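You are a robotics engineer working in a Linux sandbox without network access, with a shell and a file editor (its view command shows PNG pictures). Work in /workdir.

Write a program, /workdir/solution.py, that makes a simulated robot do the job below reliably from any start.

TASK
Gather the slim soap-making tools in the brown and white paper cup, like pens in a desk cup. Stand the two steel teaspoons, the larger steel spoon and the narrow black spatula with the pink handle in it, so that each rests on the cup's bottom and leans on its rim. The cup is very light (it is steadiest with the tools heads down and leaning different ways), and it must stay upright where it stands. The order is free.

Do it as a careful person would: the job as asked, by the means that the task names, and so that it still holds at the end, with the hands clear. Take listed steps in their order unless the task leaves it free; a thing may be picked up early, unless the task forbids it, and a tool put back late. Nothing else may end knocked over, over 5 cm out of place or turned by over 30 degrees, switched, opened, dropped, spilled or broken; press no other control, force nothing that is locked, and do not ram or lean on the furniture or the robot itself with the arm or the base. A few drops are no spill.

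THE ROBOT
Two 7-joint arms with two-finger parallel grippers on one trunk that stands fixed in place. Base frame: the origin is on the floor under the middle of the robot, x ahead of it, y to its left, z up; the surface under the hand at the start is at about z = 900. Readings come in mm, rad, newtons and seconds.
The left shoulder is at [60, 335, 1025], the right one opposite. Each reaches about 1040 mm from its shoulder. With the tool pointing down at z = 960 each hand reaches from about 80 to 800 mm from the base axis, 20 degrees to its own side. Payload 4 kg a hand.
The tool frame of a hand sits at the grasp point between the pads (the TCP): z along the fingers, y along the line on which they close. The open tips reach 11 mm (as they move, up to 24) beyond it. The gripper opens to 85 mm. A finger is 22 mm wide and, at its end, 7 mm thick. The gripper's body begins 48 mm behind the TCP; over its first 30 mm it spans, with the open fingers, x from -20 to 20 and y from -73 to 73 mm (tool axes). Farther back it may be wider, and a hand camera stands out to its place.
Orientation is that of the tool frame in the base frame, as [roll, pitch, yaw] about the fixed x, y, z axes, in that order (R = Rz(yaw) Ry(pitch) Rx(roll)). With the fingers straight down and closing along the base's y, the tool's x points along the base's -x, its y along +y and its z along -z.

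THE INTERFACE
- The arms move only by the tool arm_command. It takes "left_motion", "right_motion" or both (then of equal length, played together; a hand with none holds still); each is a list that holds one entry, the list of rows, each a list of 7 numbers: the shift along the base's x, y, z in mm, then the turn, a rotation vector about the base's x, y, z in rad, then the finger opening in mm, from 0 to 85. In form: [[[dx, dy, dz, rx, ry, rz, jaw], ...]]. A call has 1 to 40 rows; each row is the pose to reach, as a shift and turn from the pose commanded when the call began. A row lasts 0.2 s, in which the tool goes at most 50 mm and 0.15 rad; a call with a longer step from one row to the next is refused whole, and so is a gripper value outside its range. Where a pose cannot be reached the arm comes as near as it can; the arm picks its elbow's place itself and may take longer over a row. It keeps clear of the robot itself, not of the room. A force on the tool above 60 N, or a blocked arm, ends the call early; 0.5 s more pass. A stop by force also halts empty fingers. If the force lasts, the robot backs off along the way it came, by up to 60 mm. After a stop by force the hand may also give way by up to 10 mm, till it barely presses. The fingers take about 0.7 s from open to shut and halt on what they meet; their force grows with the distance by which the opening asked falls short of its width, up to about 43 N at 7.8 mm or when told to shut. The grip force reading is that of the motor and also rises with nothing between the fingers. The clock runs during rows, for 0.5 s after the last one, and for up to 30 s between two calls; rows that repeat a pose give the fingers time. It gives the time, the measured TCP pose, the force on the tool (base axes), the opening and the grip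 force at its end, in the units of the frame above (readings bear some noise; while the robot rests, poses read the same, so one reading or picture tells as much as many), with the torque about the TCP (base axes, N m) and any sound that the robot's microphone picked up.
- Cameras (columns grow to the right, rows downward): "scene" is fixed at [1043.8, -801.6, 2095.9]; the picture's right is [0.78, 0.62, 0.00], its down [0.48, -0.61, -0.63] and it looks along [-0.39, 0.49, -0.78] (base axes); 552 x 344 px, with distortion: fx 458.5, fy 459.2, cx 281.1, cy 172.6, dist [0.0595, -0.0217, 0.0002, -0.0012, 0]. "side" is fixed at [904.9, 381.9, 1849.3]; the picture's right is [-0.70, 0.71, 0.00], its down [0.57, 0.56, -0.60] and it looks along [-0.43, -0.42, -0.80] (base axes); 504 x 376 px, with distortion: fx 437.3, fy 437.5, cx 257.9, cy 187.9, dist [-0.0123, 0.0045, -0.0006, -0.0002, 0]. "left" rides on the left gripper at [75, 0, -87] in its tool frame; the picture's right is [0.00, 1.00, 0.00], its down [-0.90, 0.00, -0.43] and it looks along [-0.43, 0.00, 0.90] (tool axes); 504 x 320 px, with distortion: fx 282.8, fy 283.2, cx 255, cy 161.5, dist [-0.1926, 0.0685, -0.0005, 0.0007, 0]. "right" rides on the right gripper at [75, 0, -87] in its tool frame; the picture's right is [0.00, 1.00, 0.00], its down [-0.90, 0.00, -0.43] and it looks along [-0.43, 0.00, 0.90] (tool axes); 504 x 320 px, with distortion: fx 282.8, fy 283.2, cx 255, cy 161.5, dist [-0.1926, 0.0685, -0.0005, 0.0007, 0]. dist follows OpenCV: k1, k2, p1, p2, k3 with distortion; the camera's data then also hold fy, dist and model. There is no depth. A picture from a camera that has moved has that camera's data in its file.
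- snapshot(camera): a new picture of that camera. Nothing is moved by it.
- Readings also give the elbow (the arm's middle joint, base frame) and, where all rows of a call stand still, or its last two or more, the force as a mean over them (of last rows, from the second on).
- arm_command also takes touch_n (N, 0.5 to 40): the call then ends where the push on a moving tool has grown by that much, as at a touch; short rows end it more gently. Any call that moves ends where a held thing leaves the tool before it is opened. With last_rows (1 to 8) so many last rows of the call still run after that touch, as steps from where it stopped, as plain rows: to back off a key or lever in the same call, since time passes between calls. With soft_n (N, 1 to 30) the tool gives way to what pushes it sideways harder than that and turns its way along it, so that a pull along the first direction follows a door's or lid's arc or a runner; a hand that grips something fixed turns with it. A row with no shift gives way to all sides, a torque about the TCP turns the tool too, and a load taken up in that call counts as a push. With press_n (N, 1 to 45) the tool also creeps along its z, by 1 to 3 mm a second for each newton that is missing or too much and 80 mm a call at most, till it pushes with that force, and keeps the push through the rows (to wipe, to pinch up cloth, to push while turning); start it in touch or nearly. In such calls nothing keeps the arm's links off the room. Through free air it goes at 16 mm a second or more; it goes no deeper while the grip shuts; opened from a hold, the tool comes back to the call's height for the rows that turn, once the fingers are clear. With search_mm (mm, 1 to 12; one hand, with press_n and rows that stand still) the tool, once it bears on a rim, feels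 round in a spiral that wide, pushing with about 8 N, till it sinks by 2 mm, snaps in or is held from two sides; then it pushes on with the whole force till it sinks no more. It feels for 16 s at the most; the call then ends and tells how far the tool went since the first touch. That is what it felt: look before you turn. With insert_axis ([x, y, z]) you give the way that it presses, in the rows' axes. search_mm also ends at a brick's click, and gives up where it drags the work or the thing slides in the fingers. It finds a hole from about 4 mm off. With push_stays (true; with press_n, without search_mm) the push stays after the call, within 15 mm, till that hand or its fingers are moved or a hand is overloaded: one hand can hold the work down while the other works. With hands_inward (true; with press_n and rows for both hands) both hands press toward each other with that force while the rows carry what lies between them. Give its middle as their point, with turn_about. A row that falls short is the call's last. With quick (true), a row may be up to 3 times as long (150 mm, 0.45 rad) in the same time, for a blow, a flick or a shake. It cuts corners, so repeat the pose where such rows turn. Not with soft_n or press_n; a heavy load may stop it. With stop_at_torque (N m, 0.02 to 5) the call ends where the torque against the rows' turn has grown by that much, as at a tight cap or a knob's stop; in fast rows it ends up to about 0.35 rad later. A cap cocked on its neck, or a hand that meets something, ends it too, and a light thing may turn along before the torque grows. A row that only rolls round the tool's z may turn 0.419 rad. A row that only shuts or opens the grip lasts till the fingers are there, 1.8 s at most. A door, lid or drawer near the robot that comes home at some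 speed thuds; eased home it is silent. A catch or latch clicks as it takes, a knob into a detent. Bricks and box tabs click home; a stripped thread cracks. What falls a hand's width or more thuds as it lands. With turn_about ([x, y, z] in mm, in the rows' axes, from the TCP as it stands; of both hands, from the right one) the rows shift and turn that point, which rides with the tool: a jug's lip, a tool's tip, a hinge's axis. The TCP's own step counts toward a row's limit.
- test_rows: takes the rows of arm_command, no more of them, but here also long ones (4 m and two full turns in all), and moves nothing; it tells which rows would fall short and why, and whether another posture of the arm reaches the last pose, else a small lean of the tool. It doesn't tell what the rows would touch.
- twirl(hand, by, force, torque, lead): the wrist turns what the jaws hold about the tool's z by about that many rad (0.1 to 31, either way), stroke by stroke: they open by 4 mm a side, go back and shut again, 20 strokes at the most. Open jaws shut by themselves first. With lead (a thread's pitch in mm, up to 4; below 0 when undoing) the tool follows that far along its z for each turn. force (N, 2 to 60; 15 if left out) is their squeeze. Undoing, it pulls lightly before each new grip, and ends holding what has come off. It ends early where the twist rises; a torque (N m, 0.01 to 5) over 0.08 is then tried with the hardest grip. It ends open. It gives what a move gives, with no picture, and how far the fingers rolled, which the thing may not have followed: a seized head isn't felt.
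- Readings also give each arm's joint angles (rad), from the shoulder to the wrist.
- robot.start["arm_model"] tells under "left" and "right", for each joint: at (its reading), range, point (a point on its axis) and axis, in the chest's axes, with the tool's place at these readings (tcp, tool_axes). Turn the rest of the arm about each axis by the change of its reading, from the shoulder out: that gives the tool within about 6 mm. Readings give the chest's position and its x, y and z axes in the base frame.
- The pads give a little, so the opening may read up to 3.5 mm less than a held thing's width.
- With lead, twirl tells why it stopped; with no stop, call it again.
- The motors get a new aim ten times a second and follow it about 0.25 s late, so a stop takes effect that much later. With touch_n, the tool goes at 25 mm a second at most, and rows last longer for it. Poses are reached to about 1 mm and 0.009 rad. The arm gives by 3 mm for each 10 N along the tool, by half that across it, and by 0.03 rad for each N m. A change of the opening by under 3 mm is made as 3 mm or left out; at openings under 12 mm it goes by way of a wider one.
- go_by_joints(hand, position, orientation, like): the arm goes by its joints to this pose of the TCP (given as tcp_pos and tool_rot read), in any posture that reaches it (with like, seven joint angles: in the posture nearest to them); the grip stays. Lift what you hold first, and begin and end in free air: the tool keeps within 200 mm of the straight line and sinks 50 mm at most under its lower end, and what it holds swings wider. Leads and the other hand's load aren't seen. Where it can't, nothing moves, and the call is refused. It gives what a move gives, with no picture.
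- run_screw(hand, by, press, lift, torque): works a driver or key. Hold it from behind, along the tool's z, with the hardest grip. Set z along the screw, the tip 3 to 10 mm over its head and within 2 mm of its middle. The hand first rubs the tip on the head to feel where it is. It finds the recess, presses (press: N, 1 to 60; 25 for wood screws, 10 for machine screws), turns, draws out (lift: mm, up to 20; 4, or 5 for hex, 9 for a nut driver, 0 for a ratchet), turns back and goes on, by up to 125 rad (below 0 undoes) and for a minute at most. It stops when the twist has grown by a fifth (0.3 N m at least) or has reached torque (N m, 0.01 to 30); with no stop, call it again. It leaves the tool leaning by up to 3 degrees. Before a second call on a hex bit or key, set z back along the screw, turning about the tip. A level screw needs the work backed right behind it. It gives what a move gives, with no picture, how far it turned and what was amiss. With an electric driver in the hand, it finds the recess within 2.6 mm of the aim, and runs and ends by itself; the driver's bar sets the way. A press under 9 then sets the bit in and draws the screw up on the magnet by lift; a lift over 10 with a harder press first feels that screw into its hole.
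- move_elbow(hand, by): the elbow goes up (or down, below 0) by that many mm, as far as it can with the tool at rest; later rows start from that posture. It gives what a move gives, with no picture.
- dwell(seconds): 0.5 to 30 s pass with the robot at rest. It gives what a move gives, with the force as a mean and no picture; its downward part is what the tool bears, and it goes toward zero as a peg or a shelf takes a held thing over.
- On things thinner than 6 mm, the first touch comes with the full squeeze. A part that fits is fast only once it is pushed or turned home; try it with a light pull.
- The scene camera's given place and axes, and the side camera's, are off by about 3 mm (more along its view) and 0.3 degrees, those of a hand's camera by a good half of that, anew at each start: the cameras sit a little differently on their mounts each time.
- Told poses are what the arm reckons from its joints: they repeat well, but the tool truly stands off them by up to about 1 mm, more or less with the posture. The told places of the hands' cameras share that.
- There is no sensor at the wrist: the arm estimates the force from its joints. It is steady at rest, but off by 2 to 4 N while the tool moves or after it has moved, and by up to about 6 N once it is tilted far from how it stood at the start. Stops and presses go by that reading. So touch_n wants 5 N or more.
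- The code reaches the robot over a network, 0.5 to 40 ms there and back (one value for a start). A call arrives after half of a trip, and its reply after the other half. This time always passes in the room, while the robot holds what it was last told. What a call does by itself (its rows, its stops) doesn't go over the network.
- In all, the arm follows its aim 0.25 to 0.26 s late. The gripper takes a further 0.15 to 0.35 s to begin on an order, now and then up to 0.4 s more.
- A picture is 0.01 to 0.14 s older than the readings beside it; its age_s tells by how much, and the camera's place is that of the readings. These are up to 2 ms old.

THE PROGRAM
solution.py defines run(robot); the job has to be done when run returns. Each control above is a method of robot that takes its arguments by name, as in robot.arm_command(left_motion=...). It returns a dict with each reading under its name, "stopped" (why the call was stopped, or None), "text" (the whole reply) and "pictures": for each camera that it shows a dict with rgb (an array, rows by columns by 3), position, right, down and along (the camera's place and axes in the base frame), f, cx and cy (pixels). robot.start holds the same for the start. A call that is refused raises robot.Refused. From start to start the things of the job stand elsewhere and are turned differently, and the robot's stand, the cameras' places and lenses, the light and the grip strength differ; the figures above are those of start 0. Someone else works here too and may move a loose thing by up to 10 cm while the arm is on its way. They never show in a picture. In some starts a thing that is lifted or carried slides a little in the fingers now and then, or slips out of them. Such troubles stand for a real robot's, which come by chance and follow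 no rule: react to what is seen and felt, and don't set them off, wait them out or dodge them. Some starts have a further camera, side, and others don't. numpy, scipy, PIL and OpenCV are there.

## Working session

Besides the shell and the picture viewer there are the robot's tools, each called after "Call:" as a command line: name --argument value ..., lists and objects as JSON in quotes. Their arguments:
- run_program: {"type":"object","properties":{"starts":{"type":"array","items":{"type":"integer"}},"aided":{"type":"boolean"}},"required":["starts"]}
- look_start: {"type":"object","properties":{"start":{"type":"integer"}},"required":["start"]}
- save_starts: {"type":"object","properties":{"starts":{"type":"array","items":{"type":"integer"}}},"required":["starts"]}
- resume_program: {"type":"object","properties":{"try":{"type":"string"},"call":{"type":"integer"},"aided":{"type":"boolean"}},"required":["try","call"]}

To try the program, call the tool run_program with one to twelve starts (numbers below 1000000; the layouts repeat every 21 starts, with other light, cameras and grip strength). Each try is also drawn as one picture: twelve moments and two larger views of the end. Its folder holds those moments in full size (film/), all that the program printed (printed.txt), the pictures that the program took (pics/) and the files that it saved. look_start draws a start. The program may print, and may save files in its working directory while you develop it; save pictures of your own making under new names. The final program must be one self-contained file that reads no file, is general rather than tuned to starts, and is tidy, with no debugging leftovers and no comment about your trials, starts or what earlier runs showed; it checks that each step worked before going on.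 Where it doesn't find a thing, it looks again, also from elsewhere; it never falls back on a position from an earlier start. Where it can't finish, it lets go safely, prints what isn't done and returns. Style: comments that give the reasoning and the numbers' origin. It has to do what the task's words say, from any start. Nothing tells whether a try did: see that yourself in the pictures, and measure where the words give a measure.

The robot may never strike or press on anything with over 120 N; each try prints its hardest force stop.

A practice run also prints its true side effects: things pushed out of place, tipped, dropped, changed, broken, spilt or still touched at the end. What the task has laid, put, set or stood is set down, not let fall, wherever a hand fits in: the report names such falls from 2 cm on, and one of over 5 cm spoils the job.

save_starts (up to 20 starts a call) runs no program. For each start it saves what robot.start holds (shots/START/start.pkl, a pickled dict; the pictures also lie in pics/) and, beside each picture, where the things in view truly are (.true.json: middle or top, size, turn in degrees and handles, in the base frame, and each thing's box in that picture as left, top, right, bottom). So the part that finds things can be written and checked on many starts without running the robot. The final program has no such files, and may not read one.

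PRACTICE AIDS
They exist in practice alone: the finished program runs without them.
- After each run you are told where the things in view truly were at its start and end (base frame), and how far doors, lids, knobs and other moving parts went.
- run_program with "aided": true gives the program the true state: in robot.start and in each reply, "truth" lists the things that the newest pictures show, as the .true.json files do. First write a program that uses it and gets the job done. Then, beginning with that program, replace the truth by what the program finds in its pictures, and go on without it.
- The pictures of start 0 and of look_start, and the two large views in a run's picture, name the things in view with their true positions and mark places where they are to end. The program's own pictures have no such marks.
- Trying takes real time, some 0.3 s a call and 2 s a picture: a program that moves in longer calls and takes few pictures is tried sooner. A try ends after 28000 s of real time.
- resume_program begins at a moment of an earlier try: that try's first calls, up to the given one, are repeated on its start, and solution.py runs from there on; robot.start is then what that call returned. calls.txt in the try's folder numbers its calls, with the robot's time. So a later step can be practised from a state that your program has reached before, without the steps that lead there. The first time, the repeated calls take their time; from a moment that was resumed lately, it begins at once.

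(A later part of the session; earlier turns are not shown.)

Call:
run_program --starts '[183,184,172,173,170,174,177,171,187,169,182,168]'

```text
start 183: the program ran to its end; ended at 462 s after 242 calls; force stops 0; side effects: none; picture: runs/035_start183/film.png
truly, at the start (base frame, mm): mica spoon middle [663.0, 96.0, 907.0], turned 115.0 degrees; used cup top [869.0, -118.0, 905.0], turned -112.0 degrees; teaspoon middle [409.0, 124.0, 907.0], turned -159.0 degrees; spoon middle [434.0, -398.0, 909.0], turned 120.0 degrees; silicone spatula middle [568.0, -345.0, 904.0], turned -101.0 degrees; used paper cup middle [869.0, -118.0, 956.0], turned -112.0 degrees
truly, at the end (base frame, mm): mica spoon middle [867.0, -144.0, 972.0], turned 106.0 degrees; used cup top [869.0, -118.0, 905.0], turned -112.0 degrees; teaspoon middle [884.0, -145.0, 974.0], turned 122.0 degrees; spoon middle [886.0, -86.0, 996.0], turned -122.0 degrees; silicone spatula middle [837.0, -104.0, 1018.0], turned 163.0 degrees; used paper cup middle [869.0, -118.0, 956.0], turned -112.0 degrees; nozzle cap middle [654.0, -632.0, 1061.0], turned -70.0 degrees; titanium dioxide bottle middle [654.0, -632.0, 975.0], turned -70.0 degrees
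truly, parts that move: digital scale tare button slides from 0 (shut) to 2 (open) mm: -0 at the start, -0 to -0 on the way, -0 at the end; timer dial turns from 0 (shut) to 355 (open) degrees: 0 at the start, 0 to 0 on the way, 0 at the end
the larger spoon slipped out of the fingers

start 184: the program ran to its end; ended at 400 s after 204 calls; force stops 0; side effects: none; picture: runs/035_start184/film.png
truly, at the start (base frame, mm): mica spoon middle [578.0, 242.0, 907.0], turned 149.0 degrees; used cup top [867.0, 15.0, 905.0], turned 107.0 degrees; teaspoon middle [427.0, 202.0, 907.0], turned -32.0 degrees; spoon middle [649.0, -260.0, 909.0], turned -7.0 degrees; silicone spatula middle [723.0, -115.0, 904.0], turned -1.0 degrees; used paper cup middle [867.0, 15.0, 956.0], turned 107.0 degrees; digital scale tare button middle [694.0, 430.0, 919.0], slid to -0.0 (shut 0.0, open 2.0)
truly, at the end (base frame, mm): mica spoon middle [888.0, -5.0, 974.0], turned 154.0 degrees; used cup top [867.0, 16.0, 905.0], turned 106.0 degrees; teaspoon middle [869.0, -10.0, 972.0], turned 122.0 degrees; spoon middle [880.0, 51.0, 996.0], turned -121.0 degrees; silicone spatula middle [833.0, 22.0, 1016.0], turned 173.0 degrees; used paper cup middle [867.0, 16.0, 956.0], turned 106.0 degrees; nozzle cap middle [704.0, -582.0, 1061.0], turned -70.0 degrees; titanium dioxide bottle middle [704.0, -582.0, 975.0], turned -70.0 degrees; digital scale tare button middle [694.0, 430.0, 919.0], slid to -0.0 (shut 0.0, open 2.0)
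truly, parts that move: digital scale tare button slides from 0 (shut) to 2 (open) mm: -0 at the start, -0 to -0 on the way, -0 at the end; timer dial turns from 0 (shut) to 355 (open) degrees: 0 at the start, 0 to 0 on the way, 0 at the end

start 172: the program ran to its end; ended at 586 s after 328 calls; force stops 0; side effects: none; picture: runs/035_start172/film.png
truly, at the start (base frame, mm): mica spoon middle [559.0, 190.0, 907.0], turned 153.0 degrees; used cup top [745.0, -60.0, 905.0], turned 106.0 degrees; teaspoon middle [511.0, -87.0, 907.0], turned 89.0 degrees; spoon middle [623.0, -424.0, 909.0], turned -124.0 degrees; silicone spatula middle [751.0, -234.0, 904.0], turned 16.0 degrees; used paper cup middle [745.0, -60.0, 956.0], turned 106.0 degrees
truly, at the end (base frame, mm): mica spoon middle [754.0, -88.0, 974.0], turned 129.0 degrees; used cup top [745.0, -60.0, 905.0], turned 105.0 degrees; teaspoon middle [732.0, -83.0, 973.0], turned 79.0 degrees; spoon middle [773.0, -35.0, 996.0], turned -152.0 degrees; silicone spatula middle [718.0, -36.0, 1019.0], turned 144.0 degrees; used paper cup middle [745.0, -60.0, 956.0], turned 105.0 degrees; nozzle cap middle [754.0, -632.0, 1061.0], turned -70.0 degrees
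truly, parts that move: digital scale tare button slides from 0 (shut) to 2 (open) mm: -0 at the start, -0 to -0 on the way, -0 at the end; timer dial turns from 0 (shut) to 355 (open) degrees: 0 at the start, 0 to 0 on the way, 0 at the end
the teaspoon has moved
the teaspoon slipped out of the fingers
the teaspoon slipped out of the fingers
the larger spoon slipped out of the fingers
the right arm was stopped: stopped (right hand): the held thing left the tool; the commanded pose is now the measured one
the larger spoon slipped out of the fingers

start 173: the program ran to its end; ended at 481 s after 249 calls; force stops 0; side effects: none; picture: runs/035_start173/film.png
truly, at the start (base frame, mm): mica spoon middle [519.0, 142.0, 907.0], turned -33.0 degrees; teaspoon middle [558.0, 23.0, 907.0], turned -162.0 degrees; spoon middle [544.0, -281.0, 909.0], turned 179.0 degrees; silicone spatula middle [813.0, -139.0, 904.0], turned 30.0 degrees; used paper cup middle [597.0, -102.0, 956.0], turned 135.0 degrees
truly, at the end (base frame, mm): mica spoon middle [605.0, -130.0, 973.0], turned 127.0 degrees; teaspoon middle [589.0, -127.0, 972.0], turned 105.0 degrees; spoon middle [625.0, -79.0, 996.0], turned -154.0 degrees; silicone spatula middle [569.0, -78.0, 1019.0], turned 144.0 degrees; used paper cup middle [597.0, -102.0, 956.0], turned 135.0 degrees; nozzle cap middle [654.0, -632.0, 1061.0], turned -70.0 degrees; titanium dioxide bottle middle [654.0, -632.0, 975.0], turned -70.0 degrees
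truly, parts that move: digital scale tare button slides from 0 (shut) to 2 (open) mm: -0 at the start, -0 to -0 on the way, -0 at the end; timer dial turns from 0 (shut) to 355 (open) degrees: 0 at the start, 0 to 0 on the way, 0 at the end
the teaspoon is no longer where it was
the teaspoon slipped out of the fingers

start 170: the program ran to its end; ended at 437 s after 211 calls; force stops 0; side effects: none; picture: runs/035_start170/film.png
truly, at the start (base frame, mm): mica spoon middle [490.0, 205.0, 907.0], turned -56.0 degrees; used cup top [751.0, 51.0, 905.0], turned 125.0 degrees; teaspoon middle [538.0, -66.0, 907.0], turned 138.0 degrees; spoon middle [516.0, -242.0, 909.0], turned 99.0 degrees; silicone spatula middle [683.0, -237.0, 904.0], turned 153.0 degrees; used paper cup middle [751.0, 51.0, 956.0], turned 125.0 degrees
truly, at the end (base frame, mm): mica spoon middle [777.0, 36.0, 974.0], turned 162.0 degrees; used cup top [751.0, 51.0, 905.0], turned 125.0 degrees; teaspoon middle [763.0, 27.0, 972.0], turned 142.0 degrees; spoon middle [748.0, 87.0, 996.0], turned -90.0 degrees; silicone spatula middle [717.0, 45.0, 1017.0], turned -167.0 degrees; used paper cup middle [751.0, 51.0, 956.0], turned 125.0 degrees; nozzle cap middle [704.0, -632.0, 1061.0], turned -70.0 degrees; digital scale tare button middle [694.0, 380.0, 919.0], slid to -0.0 (shut 0.0, open 2.0); titanium dioxide bottle middle [704.0, -632.0, 975.0], turned -70.0 degrees
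truly, parts that move: digital scale tare button slides from 0 (shut) to 2 (open) mm: -0 at the start, -0 to -0 on the way, -0 at the end; timer dial turns from 0 (shut) to 355 (open) degrees: 0 at the start, 0 to 0 on the way, 0 at the end

start 174: the program ran to its end; ended at 578 s after 308 calls; force stops 0; side effects: none; picture: runs/035_start174/film.png
truly, at the start (base frame, mm): mica spoon middle [742.0, 211.0, 907.0], turned -2.0 degrees; used cup top [619.0, 70.0, 905.0], turned 85.0 degrees; teaspoon middle [553.0, 265.0, 907.0], turned 69.0 degrees; spoon middle [431.0, 50.0, 909.0], turned -135.0 degrees; silicone spatula middle [706.0, -147.0, 904.0], turned 174.0 degrees; used paper cup middle [619.0, 70.0, 956.0], turned 85.0 degrees
truly, at the end (base frame, mm): mica spoon middle [608.0, 50.0, 972.0], turned 92.0 degrees; used cup top [618.0, 72.0, 905.0], turned 87.0 degrees; teaspoon middle [621.0, 43.0, 973.0], turned 64.0 degrees; spoon middle [645.0, 96.0, 995.0], turned -168.0 degrees; silicone spatula middle [592.0, 97.0, 1019.0], turned 143.0 degrees; used paper cup middle [618.0, 72.0, 956.0], turned 87.0 degrees; nozzle cap middle [704.0, -532.0, 1061.0], turned -70.0 degrees; titanium dioxide bottle middle [704.0, -532.0, 975.0], turned -70.0 degrees; digital scale tare button middle [694.0, 480.0, 919.0], slid to -0.0 (shut 0.0, open 2.0)
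truly, parts that move: digital scale tare button slides from 0 (shut) to 2 (open) mm: -0 at the start, -0 to -0 on the way, -0 at the end; timer dial turns from 0 (shut) to 355 (open) degrees: 0 at the start, 0 to 0 on the way, 0 at the end
the teaspoon slipped out of the fingers
the teaspoon slipped out of the fingers
the left arm fell short of a pose by 12 mm and 0.02 rad
the teaspoon is no longer where it was

start 177: the program ran to its end; ended at 458 s after 233 calls; force stops 0; side effects: none; picture: runs/035_start177/film.png
truly, at the start (base frame, mm): mica spoon middle [629.0, 338.0, 907.0], turned 109.0 degrees; used cup top [783.0, 165.0, 905.0], turned -65.0 degrees; teaspoon middle [410.0, 134.0, 907.0], turned -79.0 degrees; spoon middle [730.0, -41.0, 909.0], turned 177.0 degrees; silicone spatula middle [583.0, -346.0, 904.0], turned -96.0 degrees; used paper cup middle [783.0, 165.0, 956.0], turned -65.0 degrees
truly, at the end (base frame, mm): mica spoon middle [791.0, 141.0, 972.0], turned 136.0 degrees; used cup top [782.0, 166.0, 905.0], turned -65.0 degrees; teaspoon middle [810.0, 155.0, 974.0], turned -177.0 degrees; spoon middle [780.0, 203.0, 996.0], turned -95.0 degrees; silicone spatula middle [747.0, 160.0, 1017.0], turned -166.0 degrees; used paper cup middle [782.0, 166.0, 956.0], turned -65.0 degrees; nozzle cap middle [704.0, -532.0, 1061.0], turned -70.0 degrees; titanium dioxide bottle middle [704.0, -532.0, 975.0], turned -70.0 degrees
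truly, parts that move: digital scale tare button slides from 0 (shut) to 2 (open) mm: -0 at the start, -0 to -0 on the way, -0 at the end; timer dial turns from 0 (shut) to 355 (open) degrees: 0 at the start, 0 to 0 on the way, 0 at the end
the teaspoon slipped out of the fingers

start 171: the program ran to its end; ended at 568 s after 308 calls; force stops 0; side effects: none; picture: runs/035_start171/film.png
truly, at the start (base frame, mm): mica spoon middle [669.0, -6.0, 907.0], turned -7.0 degrees; used cup top [886.0, 0.0, 905.0], turned -123.0 degrees; teaspoon middle [629.0, 86.0, 907.0], turned -16.0 degrees; spoon middle [606.0, -186.0, 909.0], turned -173.0 degrees; silicone spatula middle [610.0, -323.0, 904.0], turned 149.0 degrees; used paper cup middle [886.0, 0.0, 956.0], turned -123.0 degrees
truly, at the end (base frame, mm): mica spoon middle [872.0, -24.0, 972.0], turned 87.0 degrees; used cup top [887.0, -2.0, 905.0], turned -122.0 degrees; teaspoon middle [898.0, -32.0, 973.0], turned 118.0 degrees; spoon middle [909.0, 27.0, 996.0], turned -134.0 degrees; silicone spatula middle [856.0, 15.0, 1016.0], turned 154.0 degrees; used paper cup middle [887.0, -2.0, 956.0], turned -122.0 degrees; nozzle cap middle [754.0, -582.0, 1061.0], turned -70.0 degrees
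truly, parts that move: digital scale tare button slides from 0 (shut) to 2 (open) mm: -0 at the start, -0 to -0 on the way, -0 at the end; timer dial turns from 0 (shut) to 355 (open) degrees: 0 at the start, 0 to 0 on the way, 0 at the end
the teaspoon slipped out of the fingers
the teaspoon is no longer where it was
the teaspoon slipped out of the fingers
the teaspoon slipped out of the fingers

start 187: the program ran to its end; ended at 490 s after 254 calls; force stops 0; side effects: none; picture: runs/035_start187/film.png
truly, at the start (base frame, mm): mica spoon middle [683.0, 173.0, 907.0], turned 173.0 degrees; used cup top [882.0, -30.0, 905.0], turned -167.0 degrees; teaspoon middle [459.0, 246.0, 907.0], turned 175.0 degrees; spoon middle [590.0, -200.0, 909.0], turned -138.0 degrees; silicone spatula middle [518.0, -35.0, 904.0], turned 171.0 degrees; used paper cup middle [882.0, -30.0, 956.0], turned -167.0 degrees
truly, at the end (base frame, mm): mica spoon middle [872.0, -53.0, 972.0], turned 80.0 degrees; used cup top [882.0, -30.0, 905.0], turned -167.0 degrees; teaspoon middle [898.0, -55.0, 973.0], turned 95.0 degrees; spoon middle [894.0, 4.0, 996.0], turned -133.0 degrees; silicone spatula middle [847.0, -23.0, 1019.0], turned 173.0 degrees; used paper cup middle [882.0, -30.0, 956.0], turned -167.0 degrees; digital scale tare button middle [694.0, 430.0, 919.0], slid to -0.0 (shut 0.0, open 2.0)
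truly, parts that move: digital scale tare button slides from 0 (shut) to 2 (open) mm: -0 at the start, -0 to -0 on the way, -0 at the end; timer dial turns from 0 (shut) to 355 (open) degrees: 0 at the start, 0 to 0 on the way, 0 at the end
the teaspoon slipped out of the fingers
the teaspoon slipped out of the fingers

start 169: the program ran to its end; ended at 433 s after 215 calls; force stops 0; side effects: none; picture: runs/035_start169/film.png
truly, at the start (base frame, mm): mica spoon middle [517.0, 379.0, 907.0], turned -85.0 degrees; used cup top [646.0, 147.0, 905.0], turned -11.0 degrees; teaspoon middle [417.0, 54.0, 907.0], turned 20.0 degrees; spoon middle [633.0, -13.0, 909.0], turned 31.0 degrees; silicone spatula middle [885.0, -26.0, 904.0], turned -13.0 degrees; used paper cup middle [646.0, 147.0, 956.0], turned -11.0 degrees; digital scale tare button middle [644.0, 430.0, 919.0], slid to -0.0 (shut 0.0, open 2.0)
truly, at the end (base frame, mm): mica spoon middle [661.0, 125.0, 973.0], turned 147.0 degrees; teaspoon middle [675.0, 140.0, 974.0], turned -173.0 degrees; spoon middle [639.0, 183.0, 996.0], turned -88.0 degrees; silicone spatula middle [613.0, 136.0, 1018.0], turned -156.0 degrees; used paper cup middle [647.0, 147.0, 956.0], turned -11.0 degrees; nozzle cap middle [654.0, -582.0, 1061.0], turned -70.0 degrees; titanium dioxide bottle middle [654.0, -582.0, 975.0], turned -70.0 degrees; digital scale tare button middle [644.0, 430.0, 919.0], slid to -0.0 (shut 0.0, open 2.0)
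truly, parts that move: digital scale tare button slides from 0 (shut) to 2 (open) mm: -0 at the start, -0 to -0 on the way, -0 at the end; timer dial turns from 0 (shut) to 355 (open) degrees: 0 at the start, 0 to 0 on the way, 0 at the end

start 182: the program ran to its end; ended at 442 s after 218 calls; force stops 0; side effects: none; picture: runs/035_start182/film.png
truly, at the start (base frame, mm): mica spoon middle [509.0, 224.0, 907.0], turned 83.0 degrees; used cup top [791.0, 127.0, 905.0], turned -161.0 degrees; teaspoon middle [399.0, 178.0, 907.0], turned 107.0 degrees; spoon middle [389.0, -125.0, 909.0], turned -96.0 degrees; silicone spatula middle [655.0, -173.0, 904.0], turned -136.0 degrees; used paper cup middle [791.0, 127.0, 956.0], turned -161.0 degrees
truly, at the end (base frame, mm): mica spoon middle [819.0, 122.0, 974.0], turned -176.0 degrees; teaspoon middle [804.0, 108.0, 972.0], turned 144.0 degrees; spoon middle [785.0, 166.0, 996.0], turned -88.0 degrees; silicone spatula middle [757.0, 118.0, 1018.0], turned -157.0 degrees; used paper cup middle [791.0, 130.0, 956.0], turned -163.0 degrees; nozzle cap middle [654.0, -582.0, 1061.0], turned -70.0 degrees; titanium dioxide bottle middle [654.0, -582.0, 975.0], turned -70.0 degrees
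truly, parts that move: digital scale tare button slides from 0 (shut) to 2 (open) mm: -0 at the start, -0 to -0 on the way, -0 at the end; timer dial turns from 0 (shut) to 355 (open) degrees: 0 at the start, 0 to 0 on the way, 0 at the end
the teaspoon is no longer where it was

start 168: the program ran to its end; ended at 479 s after 256 calls; force stops 0; side effects: none; picture: runs/035_start168/film.png
truly, at the start (base frame, mm): mica spoon middle [499.0, 267.0, 907.0], turned 177.0 degrees; used cup top [483.0, 6.0, 905.0], turned 163.0 degrees; teaspoon middle [585.0, 158.0, 907.0], turned 9.0 degrees; spoon middle [559.0, -403.0, 909.0], turned 58.0 degrees; silicone spatula middle [848.0, -112.0, 904.0], turned 54.0 degrees; used paper cup middle [483.0, 6.0, 956.0], turned 163.0 degrees; digital scale tare button middle [694.0, 380.0, 919.0], slid to -0.0 (shut 0.0, open 2.0)
truly, at the end (base frame, mm): mica spoon middle [494.0, -23.0, 974.0], turned 123.0 degrees; used cup top [483.0, 6.0, 905.0], turned 164.0 degrees; teaspoon middle [477.0, -19.0, 972.0], turned 99.0 degrees; spoon middle [506.0, 35.0, 996.0], turned -140.0 degrees; silicone spatula middle [452.0, 24.0, 1018.0], turned 154.0 degrees; used paper cup middle [483.0, 6.0, 956.0], turned 164.0 degrees; nozzle cap middle [704.0, -632.0, 1061.0], turned -70.0 degrees; digital scale tare button middle [694.0, 380.0, 919.0], slid to -0.0 (shut 0.0, open 2.0); titanium dioxide bottle middle [704.0, -632.0, 975.0], turned -70.0 degrees
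truly, parts that move: digital scale tare button slides from 0 (shut) to 2 (open) mm: -0 at the start, -0 to -0 on the way, -0 at the end; timer dial turns from 0 (shut) to 355 (open) degrees: 0 at the start, 0 to 0 on the way, 0 at the end
the larger spoon slipped out of the fingers
the larger spoon has moved
```

```bash
cd /workdir; md5sum solution.py; wc -l solution.py; ls -d runs/035_start*; for d in runs/035_start*; do echo "== $d"; cat $d/printed.txt; done; cat dev/t55.py
```

```text
b727df25b8065dc9d5798e31a1283f2d  solution.py
1545 solution.py
runs/035_start168
runs/035_start169
runs/035_start170
runs/035_start171
runs/035_start172
runs/035_start173
runs/035_start174
runs/035_start177
runs/035_start182
runs/035_start183
runs/035_start184
runs/035_start187
== runs/035_start168
the larger spoon slipped out of the fingers
the larger spoon has moved
== runs/035_start169
== runs/035_start170
== runs/035_start171
the teaspoon slipped out of the fingers
the teaspoon is no longer where it was
the teaspoon slipped out of the fingers
the teaspoon slipped out of the fingers
== runs/035_start172
the teaspoon has moved
the teaspoon slipped out of the fingers
the teaspoon slipped out of the fingers
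the larger spoon slipped out of the fingers
the right arm was stopped: stopped (right hand): the held thing left the tool; the commanded pose is now the measured one
the larger spoon slipped out of the fingers
== runs/035_start173
the teaspoon is no longer where it was
the teaspoon slipped out of the fingers
== runs/035_start174
the teaspoon slipped out of the fingers
the teaspoon slipped out of the fingers
the left arm fell short of a pose by 12 mm and 0.02 rad
the teaspoon is no longer where it was
== runs/035_start177
the teaspoon slipped out of the fingers
== runs/035_start182
the teaspoon is no longer where it was
== runs/035_start183
the larger spoon slipped out of the fingers
== runs/035_start184
== runs/035_start187
the teaspoon slipped out of the fingers
the teaspoon slipped out of the fingers
import glob,cv2,numpy as np
fs=sorted(glob.glob('/workdir/runs/03[34]_start*/film.png'),key=lambda f:int(f.split('start')[1].split('/')[0])); ims=[]
for f in fs:
    d=f[:-4]; im=cv2.imread(sorted(glob.glob(d+'/*.png'))[-1]); im=cv2.resize(im,(330,206),interpolation=cv2.INTER_AREA)
    cv2.putText(im,f.split('start')[1].split('/')[0],(4,18),0,.6,(0,0,255),2); ims.append(im)
cv2.imwrite('m.png',np.vstack([np.hstack(ims[k:k+4]) for k in range(0,24,4)]))
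```

```bash
cd /workdir/dev; cat ../runs/035_start*/printed.txt | sort | uniq -c; ls ../runs/035_start168 ../runs/035_start168/film; cat > t56.py <<'E'
import glob,cv2,numpy as np
fs=sorted(glob.glob('/workdir/runs/035_start*/film.png'),key=lambda f:int(f.split('start')[1].split('/')[0])); ims=[]
for f in fs:
    d=f[:-4]; im=cv2.imread(sorted(glob.glob(d+'/*.png'))[-1]); im=cv2.resize(im,(520,325),interpolation=cv2.INTER_AREA)
    cv2.putText(im,f.split('start')[1].split('/')[0],(4,22),0,.7,(0,0,255),2); ims.append(im)
cv2.imwrite('m.png',np.vstack([np.hstack(ims[k:k+3]) for k in range(0,12,3)]))
E
python3 t56.py; grep -nE "open\(|pickle|imwrite|imread|truth|np\.load|np\.save" ../solution.py
```

```text
      1 the larger spoon has moved
      4 the larger spoon slipped out of the fingers
      1 the left arm fell short of a pose by 12 mm and 0.02 rad
      1 the right arm was stopped: stopped (right hand): the held thing left the tool; the commanded pose is now the measured one
      1 the teaspoon has moved
      4 the teaspoon is no longer where it was
     11 the teaspoon slipped out of the fingers
../runs/035_start168:
calls.txt
film
film.png
pics
printed.txt
solution.py

../runs/035_start168/film:
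00_0s.png
01_25s.png
02_47s.png
03_83s.png
04_111s.png
05_141s.png
06_168s.png
07_211s.png
08_265s.png
09_334s.png
10_396s.png
11_479s.png
```

View /workdir/dev/m.png

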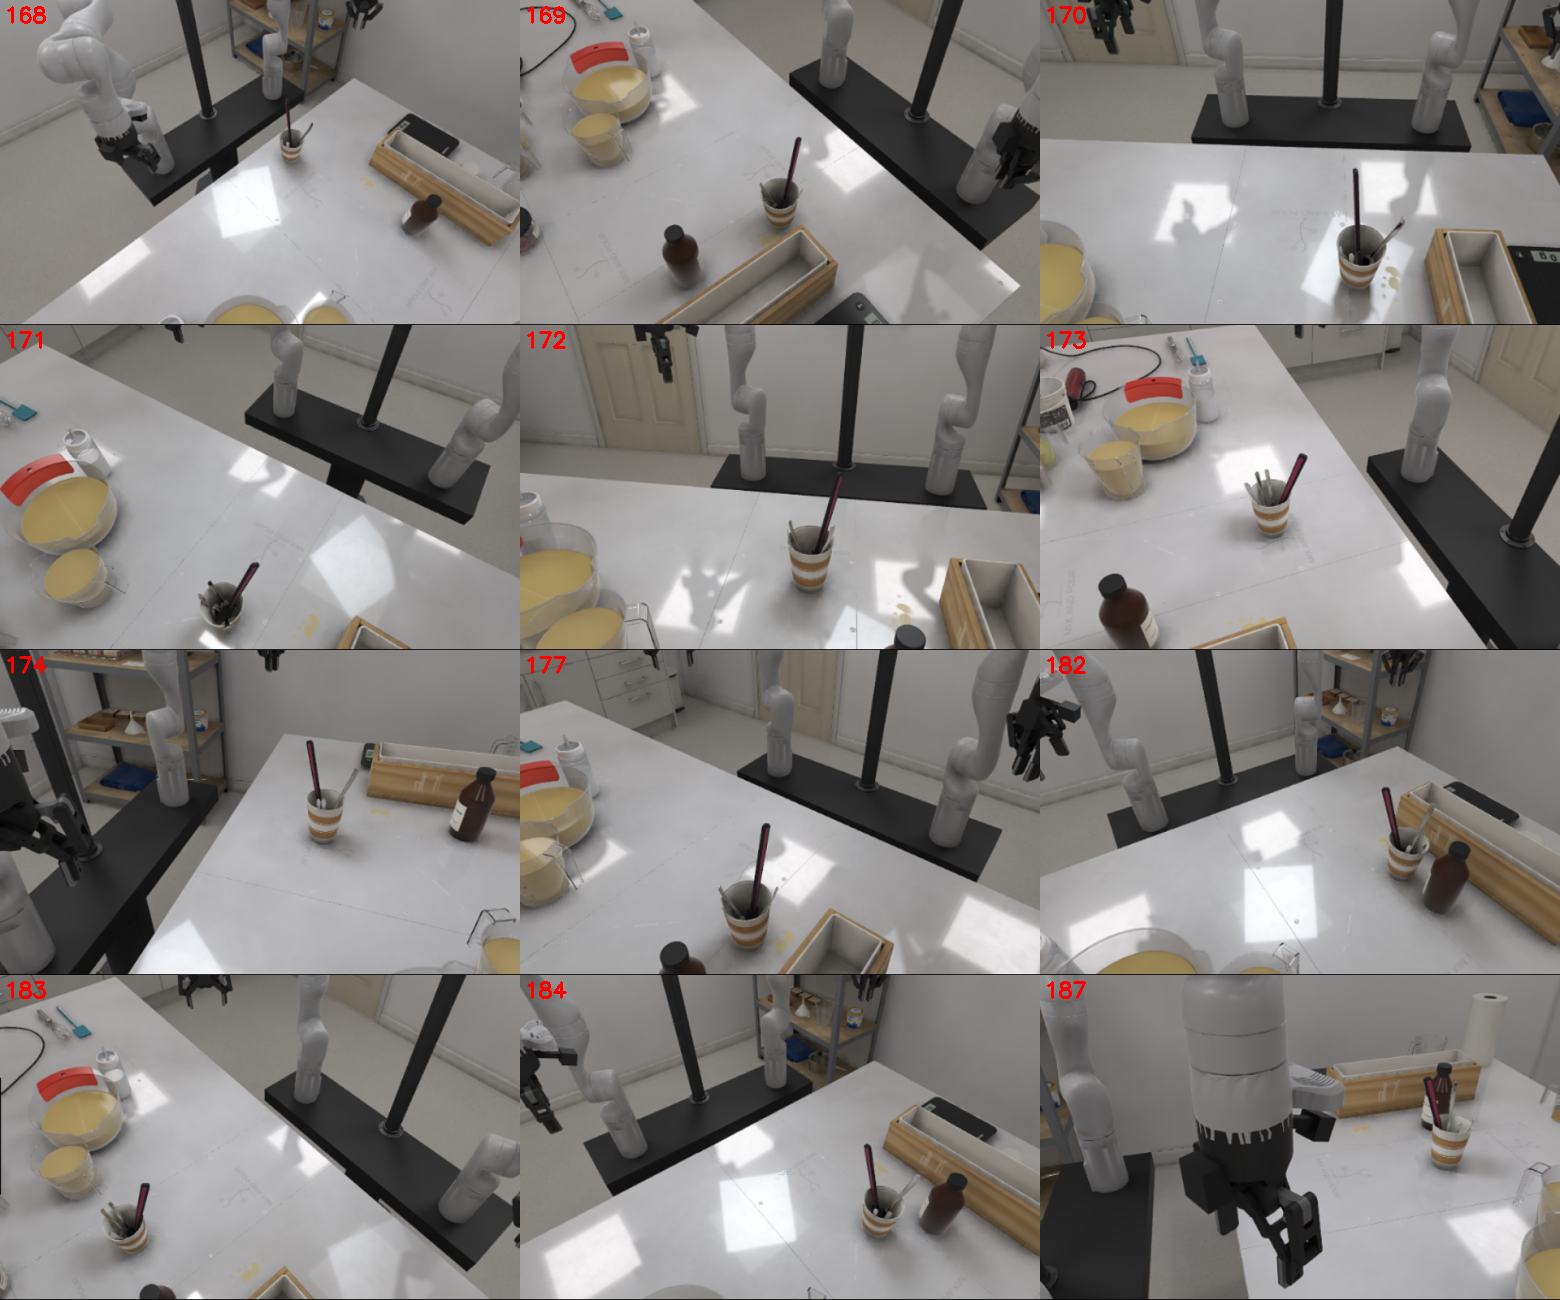

